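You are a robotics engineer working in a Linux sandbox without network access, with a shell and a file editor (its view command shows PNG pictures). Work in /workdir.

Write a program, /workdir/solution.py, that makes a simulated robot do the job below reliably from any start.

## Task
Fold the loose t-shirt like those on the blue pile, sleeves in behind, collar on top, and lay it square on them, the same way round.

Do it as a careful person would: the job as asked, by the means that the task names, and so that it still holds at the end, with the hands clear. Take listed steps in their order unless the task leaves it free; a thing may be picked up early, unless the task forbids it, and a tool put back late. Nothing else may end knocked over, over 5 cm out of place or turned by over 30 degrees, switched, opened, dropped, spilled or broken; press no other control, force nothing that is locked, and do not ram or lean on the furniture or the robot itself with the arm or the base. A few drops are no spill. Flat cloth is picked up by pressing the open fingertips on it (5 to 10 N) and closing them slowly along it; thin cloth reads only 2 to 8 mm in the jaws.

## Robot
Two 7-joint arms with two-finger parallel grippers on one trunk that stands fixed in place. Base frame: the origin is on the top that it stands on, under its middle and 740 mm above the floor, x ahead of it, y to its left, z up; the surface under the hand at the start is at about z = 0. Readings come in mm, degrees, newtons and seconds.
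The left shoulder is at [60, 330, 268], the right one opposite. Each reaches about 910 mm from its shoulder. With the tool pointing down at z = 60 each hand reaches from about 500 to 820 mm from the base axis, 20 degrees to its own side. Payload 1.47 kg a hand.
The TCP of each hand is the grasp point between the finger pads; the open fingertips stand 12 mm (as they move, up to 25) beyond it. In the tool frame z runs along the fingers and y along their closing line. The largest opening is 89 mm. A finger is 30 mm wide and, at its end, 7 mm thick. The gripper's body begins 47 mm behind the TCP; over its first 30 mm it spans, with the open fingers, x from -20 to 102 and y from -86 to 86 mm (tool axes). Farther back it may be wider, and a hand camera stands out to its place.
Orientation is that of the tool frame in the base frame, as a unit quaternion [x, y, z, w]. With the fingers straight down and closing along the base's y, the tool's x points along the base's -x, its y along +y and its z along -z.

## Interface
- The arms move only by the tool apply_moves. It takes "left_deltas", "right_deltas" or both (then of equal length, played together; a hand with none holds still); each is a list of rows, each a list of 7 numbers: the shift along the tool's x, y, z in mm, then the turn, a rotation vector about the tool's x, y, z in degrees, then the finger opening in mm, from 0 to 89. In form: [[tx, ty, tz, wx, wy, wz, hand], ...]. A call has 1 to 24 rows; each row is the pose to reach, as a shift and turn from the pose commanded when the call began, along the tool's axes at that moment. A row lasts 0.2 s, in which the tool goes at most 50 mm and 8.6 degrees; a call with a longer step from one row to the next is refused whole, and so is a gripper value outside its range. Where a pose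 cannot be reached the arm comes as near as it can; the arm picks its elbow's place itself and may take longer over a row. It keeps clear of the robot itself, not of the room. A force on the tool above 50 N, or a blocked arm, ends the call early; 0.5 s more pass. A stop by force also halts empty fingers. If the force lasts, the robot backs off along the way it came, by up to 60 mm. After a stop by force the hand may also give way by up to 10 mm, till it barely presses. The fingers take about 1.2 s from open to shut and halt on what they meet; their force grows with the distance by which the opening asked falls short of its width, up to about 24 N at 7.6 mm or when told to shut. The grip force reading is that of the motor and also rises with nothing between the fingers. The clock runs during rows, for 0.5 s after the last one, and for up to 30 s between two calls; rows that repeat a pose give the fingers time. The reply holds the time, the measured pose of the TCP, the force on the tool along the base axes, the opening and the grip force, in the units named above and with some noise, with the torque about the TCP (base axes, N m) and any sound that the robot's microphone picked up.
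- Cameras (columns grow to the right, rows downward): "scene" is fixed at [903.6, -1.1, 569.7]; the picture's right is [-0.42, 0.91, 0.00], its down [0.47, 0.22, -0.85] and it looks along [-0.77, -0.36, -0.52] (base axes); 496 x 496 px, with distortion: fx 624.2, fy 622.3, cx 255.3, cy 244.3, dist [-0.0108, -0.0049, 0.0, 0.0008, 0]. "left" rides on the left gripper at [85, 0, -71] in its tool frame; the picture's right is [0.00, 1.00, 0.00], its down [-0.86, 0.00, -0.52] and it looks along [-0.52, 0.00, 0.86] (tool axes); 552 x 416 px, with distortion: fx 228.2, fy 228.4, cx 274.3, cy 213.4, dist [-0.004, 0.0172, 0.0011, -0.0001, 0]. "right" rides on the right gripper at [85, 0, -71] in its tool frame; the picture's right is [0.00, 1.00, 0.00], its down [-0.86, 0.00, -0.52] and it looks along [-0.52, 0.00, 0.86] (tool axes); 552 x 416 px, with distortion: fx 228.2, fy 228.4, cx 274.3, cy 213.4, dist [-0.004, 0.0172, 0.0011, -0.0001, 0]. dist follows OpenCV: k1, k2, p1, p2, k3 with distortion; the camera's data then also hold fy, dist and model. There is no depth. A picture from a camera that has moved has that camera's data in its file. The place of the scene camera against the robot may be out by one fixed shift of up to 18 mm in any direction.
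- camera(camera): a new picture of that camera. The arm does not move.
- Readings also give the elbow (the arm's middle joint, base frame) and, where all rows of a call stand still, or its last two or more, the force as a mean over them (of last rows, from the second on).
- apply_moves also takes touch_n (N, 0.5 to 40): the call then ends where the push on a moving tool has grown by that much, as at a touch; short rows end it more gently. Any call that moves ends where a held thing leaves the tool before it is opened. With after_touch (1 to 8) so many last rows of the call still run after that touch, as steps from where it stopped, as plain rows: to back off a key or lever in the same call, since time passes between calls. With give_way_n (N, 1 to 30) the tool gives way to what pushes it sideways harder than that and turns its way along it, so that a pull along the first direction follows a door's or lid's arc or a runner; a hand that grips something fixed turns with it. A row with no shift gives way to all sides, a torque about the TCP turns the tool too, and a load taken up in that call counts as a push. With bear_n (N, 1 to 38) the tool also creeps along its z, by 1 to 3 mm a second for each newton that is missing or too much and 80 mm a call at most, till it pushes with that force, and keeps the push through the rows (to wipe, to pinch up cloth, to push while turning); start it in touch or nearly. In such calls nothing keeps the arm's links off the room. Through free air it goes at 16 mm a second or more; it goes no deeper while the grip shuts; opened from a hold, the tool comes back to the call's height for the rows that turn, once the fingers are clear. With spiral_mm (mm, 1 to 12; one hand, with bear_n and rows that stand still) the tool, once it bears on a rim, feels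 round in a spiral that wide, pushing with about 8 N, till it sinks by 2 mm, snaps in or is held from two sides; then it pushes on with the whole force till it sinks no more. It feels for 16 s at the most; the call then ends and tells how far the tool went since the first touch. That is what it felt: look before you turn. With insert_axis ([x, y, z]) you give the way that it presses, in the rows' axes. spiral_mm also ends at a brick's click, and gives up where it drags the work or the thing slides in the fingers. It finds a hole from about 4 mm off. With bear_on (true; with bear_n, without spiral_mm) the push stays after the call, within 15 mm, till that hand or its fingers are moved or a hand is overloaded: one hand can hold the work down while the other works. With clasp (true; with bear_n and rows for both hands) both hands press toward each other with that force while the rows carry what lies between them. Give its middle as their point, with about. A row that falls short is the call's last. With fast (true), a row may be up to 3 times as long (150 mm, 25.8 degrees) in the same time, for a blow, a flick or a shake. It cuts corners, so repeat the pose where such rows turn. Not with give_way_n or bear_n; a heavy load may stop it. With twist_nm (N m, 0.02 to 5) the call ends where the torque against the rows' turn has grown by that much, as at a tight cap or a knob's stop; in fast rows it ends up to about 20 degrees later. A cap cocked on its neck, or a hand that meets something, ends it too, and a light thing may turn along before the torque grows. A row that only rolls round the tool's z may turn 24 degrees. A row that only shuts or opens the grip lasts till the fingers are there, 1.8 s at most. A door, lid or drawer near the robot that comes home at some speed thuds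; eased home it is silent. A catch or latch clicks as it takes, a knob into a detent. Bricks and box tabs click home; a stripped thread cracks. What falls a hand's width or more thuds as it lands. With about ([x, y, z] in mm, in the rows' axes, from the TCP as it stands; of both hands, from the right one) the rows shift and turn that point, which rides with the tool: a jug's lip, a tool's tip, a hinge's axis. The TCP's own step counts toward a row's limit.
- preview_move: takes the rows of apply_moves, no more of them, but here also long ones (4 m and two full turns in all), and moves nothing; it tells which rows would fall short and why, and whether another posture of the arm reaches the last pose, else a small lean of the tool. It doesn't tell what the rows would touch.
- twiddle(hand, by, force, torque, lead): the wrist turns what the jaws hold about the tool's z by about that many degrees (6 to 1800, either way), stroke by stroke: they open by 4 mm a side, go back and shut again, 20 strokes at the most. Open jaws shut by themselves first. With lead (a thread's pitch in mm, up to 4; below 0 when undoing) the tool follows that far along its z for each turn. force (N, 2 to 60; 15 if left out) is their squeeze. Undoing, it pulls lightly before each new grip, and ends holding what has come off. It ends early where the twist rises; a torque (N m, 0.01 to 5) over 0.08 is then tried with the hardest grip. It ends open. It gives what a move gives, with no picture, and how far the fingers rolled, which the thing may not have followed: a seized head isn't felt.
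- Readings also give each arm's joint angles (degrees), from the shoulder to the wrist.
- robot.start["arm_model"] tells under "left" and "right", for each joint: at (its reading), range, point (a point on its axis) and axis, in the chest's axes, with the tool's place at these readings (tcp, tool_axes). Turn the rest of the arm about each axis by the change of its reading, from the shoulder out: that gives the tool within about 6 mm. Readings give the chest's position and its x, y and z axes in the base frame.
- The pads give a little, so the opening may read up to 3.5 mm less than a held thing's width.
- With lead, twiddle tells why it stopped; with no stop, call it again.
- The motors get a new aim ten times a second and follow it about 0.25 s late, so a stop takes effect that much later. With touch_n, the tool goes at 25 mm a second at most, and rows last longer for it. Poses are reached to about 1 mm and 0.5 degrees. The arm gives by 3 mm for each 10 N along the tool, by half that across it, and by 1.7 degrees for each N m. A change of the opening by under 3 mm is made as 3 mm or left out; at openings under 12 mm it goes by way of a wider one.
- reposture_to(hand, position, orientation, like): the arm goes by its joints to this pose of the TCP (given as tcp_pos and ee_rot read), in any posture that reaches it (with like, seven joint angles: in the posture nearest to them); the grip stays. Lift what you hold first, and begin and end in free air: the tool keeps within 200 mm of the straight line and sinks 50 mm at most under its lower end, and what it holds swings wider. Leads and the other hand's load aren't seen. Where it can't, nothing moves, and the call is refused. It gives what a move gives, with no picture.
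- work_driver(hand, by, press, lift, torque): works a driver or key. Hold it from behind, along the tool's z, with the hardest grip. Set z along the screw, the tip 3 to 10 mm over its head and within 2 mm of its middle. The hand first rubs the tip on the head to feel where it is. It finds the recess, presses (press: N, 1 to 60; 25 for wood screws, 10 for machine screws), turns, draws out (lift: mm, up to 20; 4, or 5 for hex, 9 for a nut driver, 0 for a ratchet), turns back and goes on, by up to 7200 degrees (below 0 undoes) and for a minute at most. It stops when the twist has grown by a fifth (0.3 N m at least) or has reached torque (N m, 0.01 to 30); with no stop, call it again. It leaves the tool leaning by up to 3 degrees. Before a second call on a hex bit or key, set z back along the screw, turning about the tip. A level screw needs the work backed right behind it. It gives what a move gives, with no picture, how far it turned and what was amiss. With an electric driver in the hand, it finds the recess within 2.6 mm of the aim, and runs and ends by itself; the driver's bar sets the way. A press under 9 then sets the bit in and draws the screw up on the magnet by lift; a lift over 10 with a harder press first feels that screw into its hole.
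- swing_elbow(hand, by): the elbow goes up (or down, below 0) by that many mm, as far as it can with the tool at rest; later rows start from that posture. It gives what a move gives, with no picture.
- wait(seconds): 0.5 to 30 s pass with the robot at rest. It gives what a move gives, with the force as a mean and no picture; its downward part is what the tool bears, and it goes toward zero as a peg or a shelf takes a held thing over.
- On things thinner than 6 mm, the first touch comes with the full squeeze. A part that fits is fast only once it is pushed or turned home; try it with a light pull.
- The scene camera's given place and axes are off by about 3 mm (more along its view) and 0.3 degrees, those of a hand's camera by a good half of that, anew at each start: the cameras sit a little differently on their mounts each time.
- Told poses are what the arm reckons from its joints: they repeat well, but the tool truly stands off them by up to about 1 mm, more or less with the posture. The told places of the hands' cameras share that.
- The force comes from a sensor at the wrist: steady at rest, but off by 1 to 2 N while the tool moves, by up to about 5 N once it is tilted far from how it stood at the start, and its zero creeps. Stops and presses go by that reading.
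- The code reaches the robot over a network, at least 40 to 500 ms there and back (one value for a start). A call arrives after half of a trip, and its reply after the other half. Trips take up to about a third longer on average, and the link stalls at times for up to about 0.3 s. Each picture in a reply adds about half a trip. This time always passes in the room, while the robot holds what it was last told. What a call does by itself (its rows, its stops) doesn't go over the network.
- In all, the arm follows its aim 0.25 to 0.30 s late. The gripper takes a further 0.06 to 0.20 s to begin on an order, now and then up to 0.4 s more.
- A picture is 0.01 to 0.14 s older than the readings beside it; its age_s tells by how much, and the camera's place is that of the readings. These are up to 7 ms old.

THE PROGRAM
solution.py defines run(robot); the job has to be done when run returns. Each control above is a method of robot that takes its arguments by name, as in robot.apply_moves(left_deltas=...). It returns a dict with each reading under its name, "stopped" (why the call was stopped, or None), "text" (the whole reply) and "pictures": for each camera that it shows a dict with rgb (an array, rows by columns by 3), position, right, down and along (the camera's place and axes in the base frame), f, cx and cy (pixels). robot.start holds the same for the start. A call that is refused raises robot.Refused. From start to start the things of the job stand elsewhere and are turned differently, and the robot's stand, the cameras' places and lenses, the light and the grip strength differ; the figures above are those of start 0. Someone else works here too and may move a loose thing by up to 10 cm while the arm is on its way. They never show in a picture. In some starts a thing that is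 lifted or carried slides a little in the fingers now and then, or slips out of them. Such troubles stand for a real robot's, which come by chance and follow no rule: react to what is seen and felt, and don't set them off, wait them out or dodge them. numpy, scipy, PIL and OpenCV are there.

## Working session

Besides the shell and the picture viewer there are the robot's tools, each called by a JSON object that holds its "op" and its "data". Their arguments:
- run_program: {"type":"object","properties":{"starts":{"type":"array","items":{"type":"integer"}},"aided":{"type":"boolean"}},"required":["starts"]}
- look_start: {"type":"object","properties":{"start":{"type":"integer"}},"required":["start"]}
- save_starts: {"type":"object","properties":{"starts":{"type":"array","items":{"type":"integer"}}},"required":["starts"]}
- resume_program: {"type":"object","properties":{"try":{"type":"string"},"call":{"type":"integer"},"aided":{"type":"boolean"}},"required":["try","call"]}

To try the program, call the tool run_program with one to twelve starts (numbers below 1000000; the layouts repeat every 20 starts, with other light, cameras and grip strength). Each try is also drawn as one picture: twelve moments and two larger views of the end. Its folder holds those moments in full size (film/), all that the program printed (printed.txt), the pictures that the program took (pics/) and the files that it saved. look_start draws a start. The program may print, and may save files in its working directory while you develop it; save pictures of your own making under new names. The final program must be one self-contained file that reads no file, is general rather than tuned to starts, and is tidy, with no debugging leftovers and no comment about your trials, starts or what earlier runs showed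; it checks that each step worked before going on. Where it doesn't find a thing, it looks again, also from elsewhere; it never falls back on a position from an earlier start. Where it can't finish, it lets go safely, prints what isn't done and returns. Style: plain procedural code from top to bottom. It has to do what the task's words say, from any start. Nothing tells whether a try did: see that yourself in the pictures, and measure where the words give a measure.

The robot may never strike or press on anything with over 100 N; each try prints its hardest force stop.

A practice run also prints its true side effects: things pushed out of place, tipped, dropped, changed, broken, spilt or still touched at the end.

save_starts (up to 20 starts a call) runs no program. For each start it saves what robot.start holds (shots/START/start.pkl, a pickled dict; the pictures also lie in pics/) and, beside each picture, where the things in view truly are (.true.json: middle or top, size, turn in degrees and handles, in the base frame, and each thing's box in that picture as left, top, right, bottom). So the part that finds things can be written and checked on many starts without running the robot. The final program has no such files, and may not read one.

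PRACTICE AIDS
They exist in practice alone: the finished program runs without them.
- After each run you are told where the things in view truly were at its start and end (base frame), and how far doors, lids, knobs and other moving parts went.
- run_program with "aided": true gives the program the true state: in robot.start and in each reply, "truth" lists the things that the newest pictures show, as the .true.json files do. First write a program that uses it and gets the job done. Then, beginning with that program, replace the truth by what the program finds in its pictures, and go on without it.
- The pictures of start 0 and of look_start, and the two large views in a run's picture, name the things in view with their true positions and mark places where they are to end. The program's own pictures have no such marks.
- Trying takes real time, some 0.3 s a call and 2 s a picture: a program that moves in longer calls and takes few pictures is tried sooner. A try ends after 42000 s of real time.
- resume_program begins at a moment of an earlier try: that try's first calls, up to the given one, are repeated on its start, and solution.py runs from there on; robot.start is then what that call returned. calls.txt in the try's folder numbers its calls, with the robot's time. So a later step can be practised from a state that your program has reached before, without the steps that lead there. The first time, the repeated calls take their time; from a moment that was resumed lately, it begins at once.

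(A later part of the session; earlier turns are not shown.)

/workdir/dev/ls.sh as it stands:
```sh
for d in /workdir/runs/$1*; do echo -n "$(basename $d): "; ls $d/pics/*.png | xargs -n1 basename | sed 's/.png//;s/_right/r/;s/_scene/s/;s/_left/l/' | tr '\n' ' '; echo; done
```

```bash
cd /workdir && sh dev/ls.sh 008; python3 dev/w.py 008_4:zR-1 S-1 008_13:zR-1 S-1; cat dev/core.py
```

```text
008_start13: 000l 000r 000s 005r 006l 009r 011r 016r 019r 020s 025r 026s 028r 029s 031r 037r 039r 040s 045r 046s 048r 049s 051r 057r 060r 061s 066r 067s 
008_start4: 000l 000r 000s 005r 006l 009r 011r 017r 019r 020s 025r 026s 028r 029s 031r 037r 039r 040s 045r 046s 048r 054r 056r 057s 062r 063s 065r 071r 073r 074s 079r 080s 
import cv2
import numpy as np
from scipy.optimize import least_squares
from scipy.spatial import cKDTree
from scipy.spatial.transform import Rotation

UP = np.array([0.0, 0.0, 1.0])
UPRIGHT = np.zeros(3)
FINGERTIP = 25.0        # the shut fingertips stand this far beyond the TCP
SHOULDER = np.array([60.0, -330.0, 0.0])


class Trouble(Exception):
    """The job cannot go on."""


def unit(vector):
    return vector / np.linalg.norm(vector)


def flat(point):
    return np.array([point[0], point[1], 0.0])


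def heading(vector):
    return np.degrees(np.arctan2(vector[1], vector[0]))


def direction(angle):
    return np.array([np.cos(np.radians(angle)), np.sin(np.radians(angle)), 0.0])


# ---------------------------------------------------------------- moving

def tool_rotation(yaw, lean):
    down = Rotation.from_euler("z", yaw, degrees=True) * Rotation.from_quat([0, 1, 0, 0])
    return Rotation.from_rotvec(np.cross(lean, UP), degrees=True) * down


def tip_now(job, hand="right"):
    reply = job["reply"]
    return np.array(reply[hand + "_tcp_pos"]) + Rotation.from_quat(reply[hand + "_ee_rot"]).apply([0, 0, FINGERTIP])


def stance_now(job, hand="right"):
    rotation = Rotation.from_quat(job["reply"][hand + "_ee_rot"])
    fingers = rotation.apply([0, 0, 1])
    lean = flat(fingers) * np.degrees(np.arccos(np.clip(-fingers[2], -1, 1))) / max(np.hypot(*fingers[:2]), 1e-9)
    level = Rotation.from_rotvec(np.cross(lean, UP), degrees=True).inv() * rotation
    return (heading(level.apply([-1, 0, 0])) + 20) % 360 - 20, lean


def jaw_yaw(normal, near):
    yaw = heading(normal) + 90
    return yaw + 180 * np.round((near - yaw) / 180)


def move(robot, job, stops, hand="right", pace=46.0, tag="", **options):
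    tip, (yaw, lean) = tip_now(job, hand), stance_now(job, hand)
    poses = []
    for next_tip, next_yaw, next_lean, opening in stops:
        turn = np.hypot(next_yaw - yaw, np.linalg.norm(next_lean - lean))
        count = int(max(1, np.ceil(np.linalg.norm(next_tip - tip) / pace), np.ceil(turn / 7.8)))
        for part in np.arange(1, count + 1) / count:
            rotation = tool_rotation(yaw + part * (next_yaw - yaw), lean + part * (next_lean - lean))
            poses.append((tip + part * (next_tip - tip) - rotation.apply([0, 0, FINGERTIP]), rotation, opening))
        tip, yaw, lean = next_tip, next_yaw, next_lean
    for first in range(0, len(poses), 24):
        origin = np.array(job["reply"][hand + "_tcp_pos"])
        back = Rotation.from_quat(job["reply"][hand + "_ee_rot"]).inv()
        rows = [[*back.apply(place - origin), *(back * rotation).as_rotvec(degrees=True), opening]
                for place, rotation, opening in poses[first:first + 24]]
        job["reply"] = robot.apply_moves(**{hand + "_deltas": np.array(rows).tolist()}, **options)
        trace(job, hand, tag)  #DEV
        if job["reply"]["stopped"]:
            break
    return job["reply"]["stopped"]


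# ---------------------------------------------------------------- seeing

def take_picture(robot, camera):
    return robot.camera(camera=camera)["pictures"][camera]


def colours_at(picture, points):
    offset = points - picture["position"]
    depth = np.maximum(offset @ picture["along"], 1e-3)
    x, y = offset @ picture["right"] / depth, offset @ picture["down"] / depth
    r2 = np.minimum(x * x + y * y, 4.0)
    k1, k2, p1, p2, k3 = picture.get("dist", np.zeros(5))
    radial = 1 + r2 * (k1 + r2 * (k2 + r2 * k3))
    column = picture["cx"] + picture["f"] * (x * radial + 2 * p1 * x * y + p2 * (r2 + 2 * x * x))
    row = picture["cy"] + picture.get("fy", picture["f"]) * (y * radial + p1 * (r2 + 2 * y * y) + 2 * p2 * x * y)
    column, row = (np.where(r2 < 4.0, value, -9).astype(np.float32) for value in (column, row))
    return cv2.remap(picture["rgb"].astype(np.float32), column, row, cv2.INTER_LINEAR)


def ground_grid(centre, half, z, step=1.0):
    x, y = np.meshgrid(np.arange(-half, half, step), np.arange(-half, half, step))
    return np.dstack([centre[0] + x, centre[1] + y, np.full(x.shape, float(z))])


def is_cloth(colours):
    red, blue = colours[..., 0], colours[..., 2]
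    return (blue - red) / (blue + red + 20) > 0.19


def cloth_patches(job, picture, centre, z, half=520):
    grid = ground_grid(centre, half, z)
    normal, limit = job["table_edge"]
    mask = is_cloth(colours_at(picture, grid)) & (grid @ normal < limit - 4)
    mask = cv2.morphologyEx(mask.astype(np.uint8), cv2.MORPH_OPEN, np.ones((4, 4), np.uint8))
    contours = cv2.findContours(mask, cv2.RETR_EXTERNAL, cv2.CHAIN_APPROX_NONE)[0]
    return [flat(grid[0, 0]) + np.c_[c[:, 0] - 0.5, np.zeros(len(c))] for c in contours if cv2.contourArea(c) > 12000]


def area(outline):
    return cv2.contourArea(outline[:, :2].astype(np.float32))


def centroid(outline):
    moments = cv2.moments(outline[:, :2].astype(np.float32))
    return np.array([moments["m10"], moments["m01"], 0.0]) / moments["m00"]


def to_frame(frame, points):
    origin, across, along = frame
    return np.stack([(points - origin) @ across, (points - origin) @ along], axis=-1)


def from_frame(frame, point, z=0.0):
    origin, across, along = frame
    return origin + point[0] * across + point[1] * along + z * UP


def make_frame(origin, angle):
    return flat(origin), direction(angle - 90), direction(angle)


def measure_open_shirt(outline):
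    middle, tree = centroid(outline), cKDTree(outline)

    def mirror_error(angle):
        across = direction(angle - 90)
        mirrored = outline[::8] - 2 * np.outer((outline[::8] - middle) @ across, across)
        return np.minimum(tree.query(mirrored)[0], 20).mean()

    angle = min(np.arange(0, 180, 0.5), key=mirror_error)
    local = to_frame(make_frame(middle, angle), outline)
    if local[np.abs(local[:, 0]).argmax(), 1] < 0:
        angle, local = angle + 180, -local
    hem = np.median(local[(np.abs(local[:, 0]) < 100) & (local[:, 1] < 0), 1])
    frame = make_frame(middle + hem * direction(angle), angle)
    local = to_frame(frame, outline)
    length = local[:, 1].max()
    half = np.median(np.abs(local[(local[:, 1] > 0.1 * length) & (local[:, 1] < 0.4 * length), 0]))
    return {"frame": frame, "outline": outline, "length": length, "half": half, "asymmetry": mirror_error(angle)}


def track(shirt, outline, unchanged):
    local = to_frame(shirt["frame"], shirt["outline"])
    local = local[unchanged(local[:, 0], local[:, 1])][::5]
    tree = cKDTree(outline[:, :2])

    def misfit(pose):
        origin, across, along = make_frame(pose, pose[2])
        return tree.query((origin + np.outer(local[:, 0], across) + np.outer(local[:, 1], along))[:, :2])[0]

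    origin, _, along = shirt["frame"]
    middle = to_frame(shirt["frame"], centroid(shirt["outline"]))
    guesses = [[*origin[:2], heading(along)]]
    for angle in heading(along) + np.arange(-40, 41, 10):
        guesses.append([*(centroid(outline) - from_frame(make_frame(UPRIGHT, angle), middle))[:2], angle])
    fits = [least_squares(misfit, guess, loss="cauchy", f_scale=3.0, x_scale=[1, 1, 0.25], max_nfev=40) for guess in guesses]
    best = min(fits, key=lambda fit: fit.cost)
    shirt["frame"], shirt["outline"] = make_frame(best.x, best.x[2]), outline
    return np.median(misfit(best.x))


def look_down(robot, job, spot, yaw=225.0):
    ahead = direction(yaw)
    move(robot, job, [(flat(spot) - 100 * ahead + 395 * UP, yaw, -12 * ahead, 89)], tag="look")
    return take_picture(robot, "right")


def look_at_shirt(robot, job, unchanged, z=4.0):
    shirt = job["shirt"]
    middle = centroid(shirt["outline"])
    picture = look_down(robot, job, job["view_spot"])
    patches = cloth_patches(job, picture, middle, z)
    outline = min(patches, key=lambda patch: np.linalg.norm(centroid(patch) - middle))
    error = track(shirt, outline, unchanged)
    take_picture(robot, "scene")  #DEV
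    describe(shirt, error)  #DEV


def edge_offset(picture, edge, normal, z):
    along = np.cross(UP, normal)
    steps = np.arange(-30.0, 30.0, 0.5)
    points = flat(edge) + z * UP + steps[None, :, None] * normal + np.arange(-8, 9, 2)[:, None, None] * along
    cloth = is_cloth(colours_at(picture, points))
    return np.median(cloth.sum(axis=1)) * 0.5 - 30


# ---------------------------------------------------------------- handling cloth

def pinch(robot, job, edge, normal, yaw, bite, thickness=4.0, overlap=1.0):
    centre = flat(edge) - normal * (overlap + bite / 2)
    move(robot, job, [(centre + (thickness + 45) * UP, yaw, UPRIGHT, bite)], tag="hover")
    offset = edge_offset(take_picture(robot, "right"), edge, normal, thickness / 2)
    print("  edge offset", offset)
    centre = centre + normal * np.clip(offset, -8, 8)
    move(robot, job, [(centre + (thickness + 5) * UP, yaw, UPRIGHT, bite)], pace=25, tag="lower")
    move(robot, job, [(centre - 6 * UP, yaw, UPRIGHT, bite)], pace=5, touch_n=4, tag="touch")
    tip = tip_now(job)
    openings = np.linspace(bite, 0, int(bite / 5) + 1)
    stops = [(tip - normal * (bite - max(opening, 4)) / 2, yaw, UPRIGHT, opening) for opening in openings]
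    move(robot, job, stops + stops[-1:], bear_n=7, tag="pinch")
    take_picture(robot, "right")  #DEV


def swing(robot, job, goal, yaw, lean, height, step=16.0):
    start, start_yaw = tip_now(job), stance_now(job)[0]
    count = int(max(8, np.linalg.norm(goal - start) / step))
    stops = []
    for part in np.arange(1, count + 1) / count:
        eased = (part + (1 - np.cos(np.pi * part)) / 2) / 2
        place = start + eased * (goal - start) + height * np.sin(np.pi * part) * UP
        stops.append((place, start_yaw + part * (yaw - start_yaw), part * lean, 0))
    move(robot, job, stops, tag="swing")
    take_picture(robot, "right"); take_picture(robot, "scene")  #DEV


def let_go_and_smooth(robot, job, way, floor, bite):
    tip, (yaw, lean) = tip_now(job), stance_now(job)
    slope = np.radians(np.linalg.norm(lean))
    opening = 44.0
    half = opening / 2
    opened = tip + half * (np.sin(slope) * UP - np.cos(slope) * way)
    back = 10 * way
    low = flat(tip) - (half - 6) * way + (floor + 3) * UP
    end = low + (opening - 6 + 0.8 * bite) * way
    move(robot, job, [((tip + opened) / 2, yaw, lean, half), (opened, yaw, lean, opening),
                      (low + 4 * UP, yaw, UPRIGHT, opening), (low, yaw, back, opening), (end, yaw, back, opening),
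                      (end + 12 * UP, yaw, back, opening)], pace=14, tag="release")


def fold_edge(robot, job, edge, normal, goal, way, floor, lean, rise=0.35, bite=32.0, near=225.0, thickness=4.0):
    yaw = jaw_yaw(normal, near)
    pinch(robot, job, edge, normal, yaw, bite, thickness)
    target = flat(goal) - way * (bite - 2) + (floor + 5) * UP
    span = np.linalg.norm(flat(target - tip_now(job)))
    swing(robot, job, target, jaw_yaw(way, yaw), -lean * way, max(30.0, rise * span))
    let_go_and_smooth(robot, job, way, floor, bite)
    tip, (yaw, lean) = tip_now(job), stance_now(job)
    move(robot, job, [(tip + 60 * UP, yaw, lean, 44)], tag="up")


def side_view(shirt, side):
    origin, across, along = shirt["frame"]
    frame = (origin, side * across, along)
    return frame, to_frame(frame, shirt["outline"])


def fold_sleeve(robot, job, side, crease, floor):
    shirt = job["shirt"]
    frame, local = side_view(shirt, side)
    sleeve = local[(local[:, 0] > shirt["half"] + 15) & (local[:, 1] > 0.4 * shirt["length"])]
    upper, lower = sleeve[(sleeve @ [1, 0.15]).argmax()], sleeve[(sleeve @ [0.3, -1]).argmax()]
    cuff = unit(upper - lower)
    grip = lower + job["grip_at"] * (upper - lower)
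    print("  cuff", lower, upper)
    normal = cuff[1] * frame[1] - cuff[0] * frame[2]
    way = unit(-frame[1] - 0.4 * frame[2])
    goal = from_frame(frame, [2 * crease - grip[0], grip[1] + job["goal_up"]])
    fold_edge(robot, job, from_frame(frame, grip), normal, goal, way, floor, 35)


def fold_hem_corner(robot, job, side, crease):
    shirt = job["shirt"]
    frame, local = side_view(shirt, side)
    low = local[local[:, 1] < 0.45 * shirt["length"]]
    corner = low[low[:, 0].argmax()]
    print("  corner", corner)
    if corner[0] < crease + 22:
        return
    seam = low[(low[:, 1] > corner[1] + 5) & (low[:, 0] > crease + 5)]
    along = unit(seam[np.linalg.norm(seam - corner, axis=1).argmax()] - corner)
    for inset in range(30, 100, 5):
        edge = from_frame(frame, corner + inset * along)
        if np.linalg.norm(edge - SHOULDER) > 225:
            break
    normal = along[1] * frame[1] - along[0] * frame[2]
    goal = from_frame(frame, [2 * crease - shirt["half"], inset])
    fold_edge(robot, job, edge, normal, goal, -frame[1], 9.0, 22)
```

```bash
cd /workdir && cat dev/devlib.py dev/e6.py dev/w.py dev/v.py dev/kin.py dev/top.py dev/ls.sh
```

```text
import time, pickle
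AA=np.array([1,-1,0])/2**.5; BB=np.array([1,1,0])/2**.5
def T(a,b,z=0): return a*AA+b*BB+z*UP
np.set_printoptions(precision=1,suppress=True,linewidth=200)
def trace(job,h,tag):
    r=job['reply'];job['calls']=job.get('calls',0)+1
    p=tip_now(job,h);e=np.array(r[h+'_elbow'])
    print(f"{tag:8s} t={r['t']:.1f} {h[0]} ab=({p@AA:.0f},{p@BB:.0f},{p[2]:.1f}) Fz={r[h+'_contact_force'][2]} w={r[h+'_gripper_width']} gf={r[h+'_grip_force']} q={[round(x) for x in r[h+'_joint angles']]} eb={e@BB:.0f} {(r['stopped'] or '')[:110] if tag!='touch' else bool(r['stopped'])}",flush=True)
def describe(shirt,err):
    o,u,v=shirt['frame'];L=to_frame(shirt['frame'],shirt['outline'])
    prof=[]
    for y in range(15,440,50):
        s=L[np.abs(L[:,1]-y)<1.5,0]
        if len(s): prof.append(f"{y}:{s.min():.0f}/{s.max():.0f}")
    print(f"## o=({o@AA:.0f},{o@BB:.0f}) hd={heading(v):.1f} fit={err:.1f} v={L[:,1].min():.0f}..{L[:,1].max():.0f} ",' '.join(prof),flush=True)
def truth(r,name='blue t-shirt'):
    return [t for t in r['truth'] if t['name']==name]
def save(job,name):
    pickle.dump({k:v for k,v in job.items() if k!='reply'},open(f'state_{name}.pkl','wb')); print('SAVED',name,'t',job['reply']['t'])
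def run(robot):
    t0=time.time()
    job={'reply':robot.start,'table_edge':(BB,327.),'view_spot':T(615,55),'grip_at':0.35,'goal_up':14}
    move(robot,job,[(np.array([430.,330,330]),0,UPRIGHT,89)],hand='left',tag='park')
    job['reply']=robot.reposture_to(hand='right',position=T(615,150,420).tolist(),orientation=tool_rotation(225,12*BB).as_quat().tolist(),like=[-3,-3,0,95,8,82,-48])
    move(robot,job,[(T(215,130,300),150,-20*direction(150),89)],tag='pile')
    r=robot.camera(camera='right');take_picture(robot,'left')
    pile=max(truth(r,'folded blue t-shirt'),key=lambda t:t['centre'][2])
    job['pile']=pile
    pic=look_down(robot,job,job['view_spot'])
    shirt=job['shirt']=measure_open_shirt(max(cloth_patches(job,pic,job['view_spot'],3),key=area))
    print({k:v for k,v in shirt.items() if k!='outline'});describe(shirt,0)
    job['view_spot']=T(from_frame(shirt['frame'],[0,80])@AA,from_frame(shirt['frame'],[0,225])@BB)
    c=102
    fold_sleeve(robot,job,1,c,9)
    look_at_shirt(robot,job,lambda u,v:u<60)
    fold_hem_corner(robot,job,1,c-3)
    look_at_shirt(robot,job,lambda u,v:(u<60)|(v>250))
    fold_sleeve(robot,job,-1,c,14)
    look_at_shirt(robot,job,lambda u,v:u>-60)
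    fold_hem_corner(robot,job,-1,c-3)
    look_at_shirt(robot,job,lambda u,v:(u>-60)|(v>250))
    save(job,'strip')
    o,u,v=shirt['frame']
    L=to_frame(shirt['frame'],shirt['outline']); low=L[np.abs(L[:,1]-25)<3]
    mid=(low[:,0].min()+low[:,0].max())/2; hem=L[(np.abs(L[:,0]-mid)<12)&(L[:,1]<100),1].mean()
    fold_edge(robot,job,from_frame(shirt['frame'],[mid,hem]),-v,from_frame(shirt['frame'],[0,405]),v,13,30,rise=0.3,near=135,thickness=5)
    look_at_shirt(robot,job,lambda u,v:v>260,z=10)
    save(job,'half')
    print(time.time()-t0)
"""w.py run:name ... [cols=N] [s=scale]; name prefix t = top view, z = zoomed top view of the shirt area"""
import sys,glob,os,cv2,numpy as np
sys.path.insert(0,os.path.dirname(__file__))
from v import *
def pick(d,n):
    if n[0] in 'RSL':
        return [f for f in sorted(glob.glob(f'{d}/pics/*_'+{'R':'right','S':'scene','L':'left'}[n[0]]+'.png'))][int(n[1:])]
    return sorted(glob.glob(f'{d}/pics/{n}*.png'))[0]
if os.path.exists('dev/v.png'): os.remove('dev/v.png')
ims=[];cols=3;sc=1;d=None
for a in sys.argv[1:]:
    if a.startswith('cols='): cols=int(a[5:]);continue
    if a.startswith('s='): sc=float(a[2:]);continue
    if ':' in a:
        r,a=a.split(':'); r=r.split('_'); d=sorted(glob.glob(f'runs/{r[0]}*'+(f'start{r[1]}' if len(r)>1 else '')))[0]
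    m=a[0] if a[0] in 'tzpf' else ''
    n=a[len(m):]
    if m=='f':
        f=sorted(glob.glob(f'{d}/film/{n}*.png'))[0]; im=cv2.imread(f)[:,:,::-1].copy()
    else:
        f=pick(d,n); p=load(f)
        im={'t':lambda:ttop(p,s=1.7),'z':lambda:ttop(p,a0=320,a1=900,b0=-240,b1=340,s=1.15),'p':lambda:ttop(p,z=55,a0=0,a1=400,b0=-110,b1=290,s=0.8),'':lambda:p['rgb']}[m]()
    if sc!=1: im=cv2.resize(im,None,fx=sc,fy=sc,interpolation=cv2.INTER_AREA)
    im=np.ascontiguousarray((255*(im/255.)**0.8).astype('u1'))
    cv2.putText(im,os.path.basename(d)+' '+os.path.basename(f)[:-4],(5,14),0,0.45,(255,0,0),1); ims.append(im)
mont(ims,min(cols,len(ims)))
"""v.py rundir [names...]  -> montage dev/v.png ; name with prefix t: gives top view in table frame"""
import sys,json,glob,os,cv2,numpy as np
sys.path.insert(0,os.path.dirname(__file__))
from top import project
def load(f):
    p=json.load(open(f[:-4]+'.json')); p['rgb']=cv2.imread(f)[:,:,::-1].copy(); return p
A=np.array([1,-1,0])/2**.5; B=np.array([1,1,0])/2**.5
def ttop(p,z=3,a0=50,a1=950,b0=-280,b1=400,s=1.25):
    a,b=np.meshgrid(np.arange(a0,a1,s),np.arange(b1,b0,-s))
    P=a[...,None]*A+b[...,None]*B+np.array([0,0,z])
    u,v=project(p,P)
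    im=cv2.remap(p['rgb'],u.astype('f4'),v.astype('f4'),cv2.INTER_CUBIC)
    for x in range(-1000,1000,100):
        for y in range(-1000,1000,100):
            cv2.circle(im,(int((x-a0)/s),int((b1-y)/s)),1,(255,0,0),-1)
    return im
def mont(ims,cols,out='dev/v.png'):
    H=max(i.shape[0] for i in ims);W=max(i.shape[1] for i in ims)
    ims=[np.pad(i,((0,H-i.shape[0]),(0,W-i.shape[1]),(0,0))) for i in ims]
    while len(ims)%cols: ims.append(np.zeros_like(ims[0]))
    cv2.imwrite(out,np.vstack([np.hstack(ims[i:i+cols]) for i in range(0,len(ims),cols)])[:,:,::-1])
if __name__=='__main__':
    d=sorted(glob.glob(f'runs/{sys.argv[1]}*'))[0]; names=sys.argv[2:]
    if not names: names=[os.path.basename(f)[:-4] for f in sorted(glob.glob(d+'/pics/*.png')) if not os.path.basename(f).startswith('000')]
    ims=[]
    for n in names:
        t=n.startswith('t'); f=sorted(glob.glob(f"{d}/pics/{n.lstrip('t')}*.png"))[0]
        p=load(f); im=ttop(p) if t else p['rgb']
        cv2.putText(im,os.path.basename(f)[:-4],(5,18),0,0.55,(255,255,0),2); ims.append(im)
    mont(ims,min(len(ims),2 if any(n.startswith('t') for n in names) else 3))
import pickle,numpy as np
from scipy.spatial.transform import Rotation as Rot
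from scipy.optimize import least_squares
exec(open('/workdir/dev/lib.py').read())
M=pickle.load(open('/workdir/shots/0/start.pkl','rb'))['arm_model']
def fk(h,q):
    m=M[h]; R=np.eye(3); t=np.zeros(3); pts=[]
    for p,a,q0,qi in zip(m['point'],m['axis'],m['at'],q):
        p=np.array(p); pts.append(R@p+t+[0,0,268])
        Ri=Rot.from_rotvec(unit(np.array(a))*np.radians(qi-q0)).as_matrix()
        t=R@(p-Ri@p)+t; R=R@Ri
    return R@np.array(m['tcp'])+t+[0,0,268], Rot.from_matrix(R@np.array(m['tool_axes']).T), pts
def ik(h,p,R,q0):
    lo,hi=np.array(M[h]['range']).T
    def f(q):
        P,Q,_=fk(h,q); return np.r_[P-p,(Q*R.inv()).as_rotvec()*300,q[2]*0.02]
    r=least_squares(f,np.clip(q0,lo+1,hi-1),bounds=(lo,hi)); return r.x,np.linalg.norm(r.fun[:6])
def rep(h,p,R,q0=None):
    az=hd(p-np.array([60,-330 if h=='right' else 330,0]))
    best=None
    for j7 in (-120,0,120):
        q,e=ik(h,p,R,[az if h=='right' else -az,10,0,100,0,70,j7])
        if best is None or e<best[1]-0.5: best=(q,e)
    q,e=best; el=fk(h,q)[2][3]
    print(np.round(q),'err',round(e,1),'elbow a,b,z',round(el@AA),round(el@BB),round(el[2]))
if __name__=='__main__':
    print(fk('right',[40.4,-38.6,-43.4,130.8,-19.1,72.0,-41.0])[2][3]@BB)
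    for a,b,z,y,t in [(520,110,430,225,17),(600,130,430,225,17),(600,160,430,225,10),(560,160,400,225,12),(190,150,330,135,20),(190,180,300,225,20),(190,-30,300,135,0),(190,-60,300,135,0),(190,207,80,135,0),(450,-180,25,225,0),(616,-180,25,135,0)]:
        print(a,b,z,y,t,end=': ');rep('right',T(a,b,z),down(y,t,y+180))
    print('tilted');rep('right',T(616,250,25),down(135,35,225));rep('right',T(190,207,70),down(135,40,225));rep('right',T(190,-30,300),down(135,0,225))
    print('left')
    for a,b,z,y,t in [(120,92,330,315,25),(190,160,330,225,25),(190,-30,300,315,0),(190,-30,300,135,0),(190,207,70,135,0)]:
        print(a,b,z,y,t,end=': ');rep('left',T(a,b,z),down(y,t,y+180))
import pickle,cv2,numpy as np,sys,json
def project(p,P):
    d=P-np.asarray(p['position'])
    z=d@np.asarray(p['along']); x=d@np.asarray(p['right'])/z; y=d@np.asarray(p['down'])/z
    k1,k2,p1,p2,k3=p['dist']; r2=x*x+y*y; g=1+k1*r2+k2*r2*r2+k3*r2**3
    xd=x*g+2*p1*x*y+p2*(r2+2*x*x); yd=y*g+p1*(r2+2*y*y)+2*p2*x*y
    u=p['f']*xd+p['cx']; v=p['fy']*yd+p['cy']
    bad=(z<=1)|(r2>3)
    return np.where(bad,-1e4,u),np.where(bad,-1e4,v)
def top(p,z=2,x0=-300,x1=1100,y0=-1000,y1=500,s=2):
    X,Y=np.meshgrid(np.arange(x0,x1,s),np.arange(y1,y0,-s))
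    u,v=project(p,np.dstack([X,Y,np.full(X.shape,z)]).astype(float))
    return cv2.remap(p['rgb'],u.astype('f4'),v.astype('f4'),cv2.INTER_LINEAR)
if __name__=='__main__':
    rows=[]
    for s in map(int,sys.argv[1:]):
        d=pickle.load(open(f'shots/{s}/start.pkl','rb'))
        ims=[top(d['pictures'][c],s=2.5) for c in ['scene','left','right']]
        for im in ims:
            for q in [(60,330),(60,-330),(0,0)]:
                cv2.circle(im,(int((q[0]+300)/2.5),int((500-q[1])/2.5)),5,(255,0,0),-1)
        rows.append(np.hstack(ims))
    cv2.imwrite('dev/t.png',np.vstack(rows)[:,:,::-1])
for d in /workdir/runs/$1*; do echo -n "$(basename $d): "; ls $d/pics/*.png | xargs -n1 basename | sed 's/.png//;s/_right/r/;s/_scene/s/;s/_left/l/' | tr '\n' ' '; echo; done
```

View /workdir/dev/v.png

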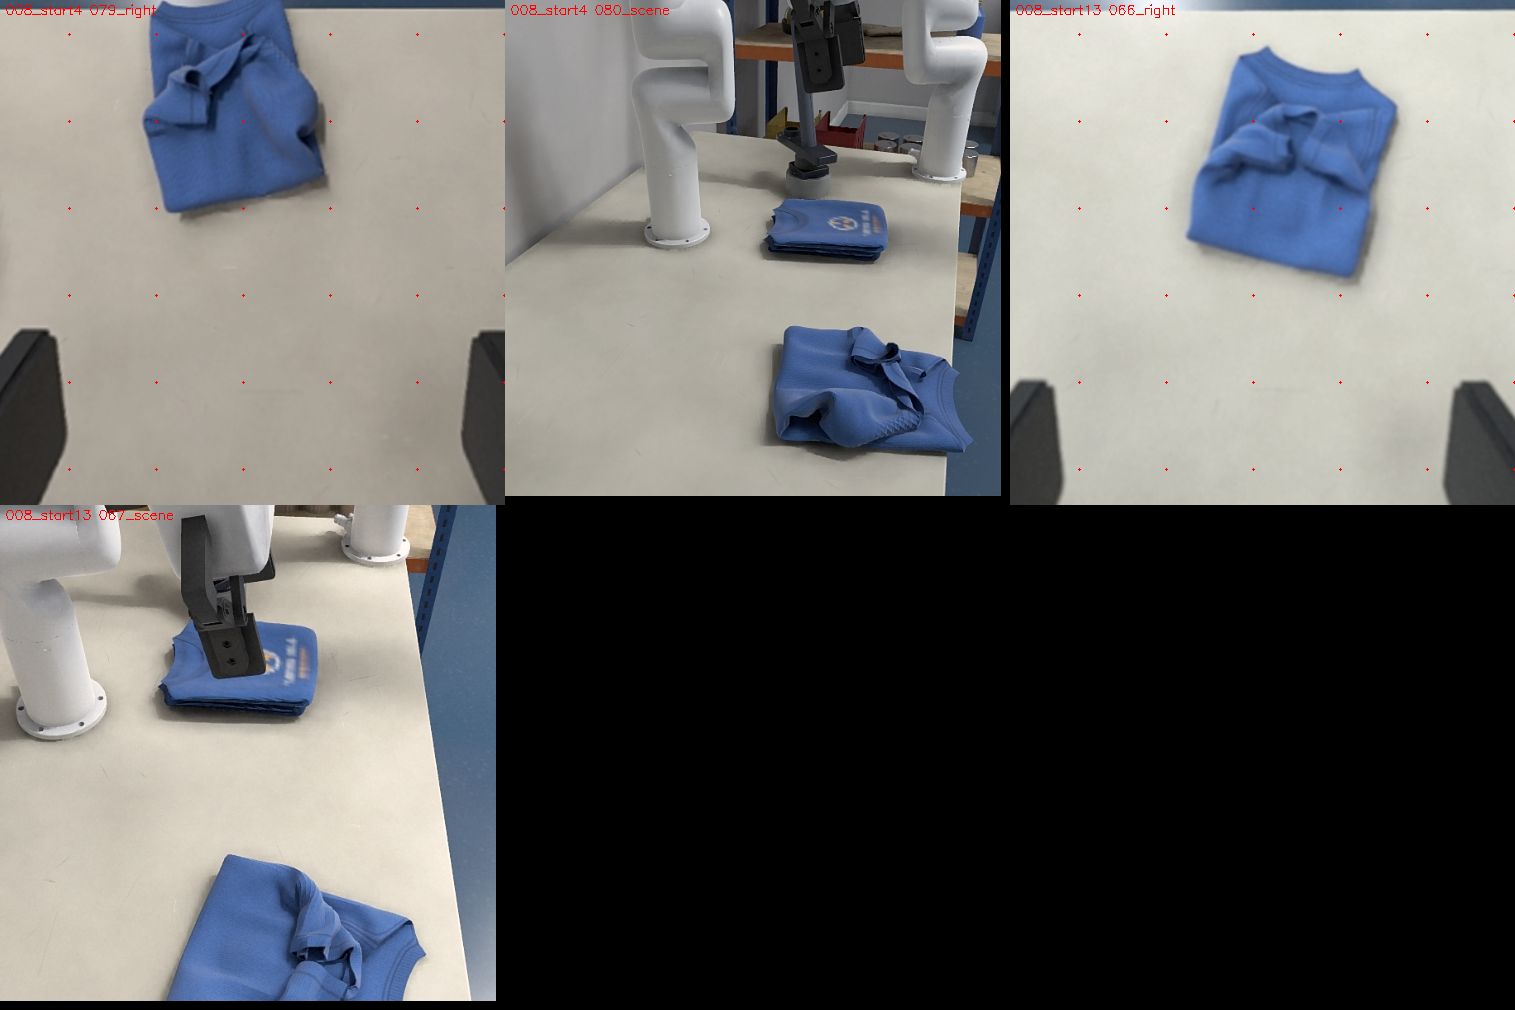

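```bash
cd /workdir && python3 dev/w.py 008_4:z062 063 074 008_13:z048 049 061 cols=3; cat runs/008_start13/printed.txt | cut -c1-220
```

```text
park     t=3.4 l ab=(72,537,329.3) Fz=0.0 w=88.7 gf=0.2 q=[17, -21, -14, 117, -5, 84, -175] eb=259 
pile     t=10.9 r ab=(215,130,300.2) Fz=0.3 w=88.7 gf=0.1 q=[-10, -62, 50, 129, 27, 88, 56] eb=-296 
look     t=14.9 r ab=(615,157,394.8) Fz=-0.2 w=88.7 gf=0.0 q=[-11, -4, 6, 92, 10, 84, -50] eb=-168 
{'frame': (array([ 260.8, -570. ,    0. ]), array([ 0.6, -0.8,  0. ]), array([0.8, 0.6, 0. ])), 'length': np.float64(443.0268379645128), 'half': np.float64(162.5212399926666), 'asymmetry': np.float64(0.8732532260623199)}
## o=(587,-219) hd=37.0 fit=0.0 v=-2..443  15:-162/163 65:-162/163 115:-163/163 165:-163/163 215:-163/163 265:-215/215 315:-248/246 365:-212/215 415:-115/115
  cuff [202.3 247.6] [254.1 336.3]
hover    t=18.0 r ab=(830,36,49.5) Fz=0.7 w=32.3 gf=0.0 q=[-19, 35, -5, 95, 4, 51, -32] eb=-102 
  edge offset 8.0
lower    t=20.0 r ab=(838,32,8.3) Fz=0.0 w=32.3 gf=0.1 q=[-19, 40, -5, 94, 4, 46, -32] eb=-96 
touch    t=21.3 r ab=(838,32,2.6) Fz=1.1 w=32.3 gf=0.3 q=[-19, 40, -5, 94, 4, 46, -32] eb=-95 True
pinch    t=24.4 r ab=(829,41,2.1) Fz=7.6 w=4.1 gf=27.5 q=[-19, 40, -4, 96, 4, 45, -32] eb=-94 
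swing    t=27.6 r ab=(638,80,9.5) Fz=0.9 w=3.7 gf=28.0 q=[13, 14, -21, 140, -123, 11, 55] eb=-99 
release  t=31.9 r ab=(592,69,24.5) Fz=-0.2 w=43.5 gf=0.0 q=[-21, 13, 14, 132, 1, 44, -68] eb=-132 
up       t=32.9 r ab=(592,68,83.9) Fz=-0.7 w=43.5 gf=0.1 q=[-22, 6, 14, 130, 3, 54, -69] eb=-147 
look     t=35.0 r ab=(600,105,395.3) Fz=-0.5 w=88.7 gf=0.1 q=[-21, -13, 10, 101, 12, 85, -56] eb=-187 
## o=(589,-219) hd=36.8 fit=0.6 v=-7..442  15:-161/100 65:-162/98 115:-163/95 165:-163/94 215:-162/94 265:-214/94 315:-248/97 365:-211/101 415:-112/95
  corner [99.8  3.3]
look     t=36.6 r ab=(599,104,395.1) Fz=-0.1 w=88.7 gf=0.0 q=[-21, -13, 10, 102, 12, 85, -56] eb=-190 
## o=(589,-219) hd=36.8 fit=0.4 v=-6..442  15:-162/99 65:-162/97 115:-162/95 165:-163/94 215:-163/94 265:-215/94 315:-248/97 365:-212/101 415:-112/96
  cuff [199.6 245.7] [255.9 329. ]
hover    t=39.8 r ab=(425,92,48.6) Fz=0.1 w=32.0 gf=0.0 q=[-10, -13, 28, 158, 11, 34, -62] eb=-183 
  edge offset 4.0
lower    t=41.0 r ab=(424,90,9.4) Fz=0.1 w=32.0 gf=0.0 q=[-11, -4, 30, 160, 6, 23, -57] eb=-157 
touch    t=42.5 r ab=(423,91,2.8) Fz=2.5 w=32.0 gf=0.1 q=[-12, -3, 30, 160, 4, 22, -56] eb=-151 True
pinch    t=49.5 r ab=(435,96,2.6) Fz=6.7 w=4.4 gf=6.6 q=[-13, 0, 29, 158, -1, 23, -55] eb=-146 
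swing    t=52.6 r ab=(620,78,15.6) Fz=0.0 w=4.4 gf=6.9 q=[-29, 28, 8, 115, 28, 62, -55] eb=-132 
release  t=56.6 r ab=(660,55,28.4) Fz=0.2 w=43.5 gf=0.0 q=[-6, 12, -3, 135, -17, 29, -10] eb=-122 
up       t=58.4 r ab=(661,55,88.4) Fz=0.0 w=43.5 gf=0.1 q=[-7, 5, -2, 133, -14, 39, -13] eb=-146 
look     t=60.5 r ab=(598,103,394.4) Fz=-0.1 w=88.7 gf=0.0 q=[-2, -13, -5, 102, 8, 84, -53] eb=-206 
## o=(591,-219) hd=37.1 fit=1.0 v=-10..439  15:-102/97 65:-100/96 115:-98/95 165:-95/95 215:-94/95 265:-91/95 315:-88/98 365:-85/101 415:-81/96
  corner [102.1   8.3]
look     t=62.0 r ab=(599,105,394.7) Fz=-0.2 w=88.7 gf=0.1 q=[-2, -13, -5, 101, 8, 84, -53] eb=-204 
## o=(591,-219) hd=37.1 fit=0.5 v=-10..440  15:-102/97 65:-100/96 115:-97/95 165:-95/95 215:-94/95 265:-91/95 315:-88/97 365:-86/100 415:-81/95
SAVED strip t 62.0
hover    t=66.7 r ab=(591,-198,50.7) Fz=0.0 w=32.3 gf=0.0 q=[-35, -13, -12, 160, -5, 34, 10] eb=-205 
  edge offset 7.0
lower    t=68.0 r ab=(591,-206,10.5) Fz=-0.1 w=32.3 gf=0.1 q=[-34, -4, -14, 160, -3, 24, 7] eb=-198 
touch    t=69.4 r ab=(592,-205,2.7) Fz=1.2 w=32.3 gf=0.0 q=[-34, -2, -14, 160, -2, 22, 7] eb=-196 True
pinch    t=76.5 r ab=(595,-191,2.2) Fz=7.6 w=6.1 gf=8.8 q=[-33, -2, -13, 160, -1, 22, 8] eb=-194 
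swing    t=81.7 r ab=(641,152,15.8) Fz=-0.3 w=4.8 gf=5.7 q=[-3, 42, 11, 88, -22, 78, 70] eb=-25 
release  t=86.3 r ab=(647,199,27.7) Fz=0.0 w=43.5 gf=0.1 q=[-21, 24, 21, 121, -5, 29, 55] eb=-107 
up       t=87.3 r ab=(647,198,87.7) Fz=-0.1 w=43.5 gf=0.1 q=[-23, 17, 23, 120, -1, 37, 53] eb=-122 
look     t=90.6 r ab=(598,103,394.3) Fz=-0.2 w=88.7 gf=0.0 q=[-30, -14, 18, 102, 15, 85, -58] eb=-182 
## o=(561,-155) hd=30.8 fit=1.2 v=205..439  215:-91/102 265:-97/104 315:-88/98 365:-87/102 415:-84/98
SAVED half t 90.6
847.5652027130127
```

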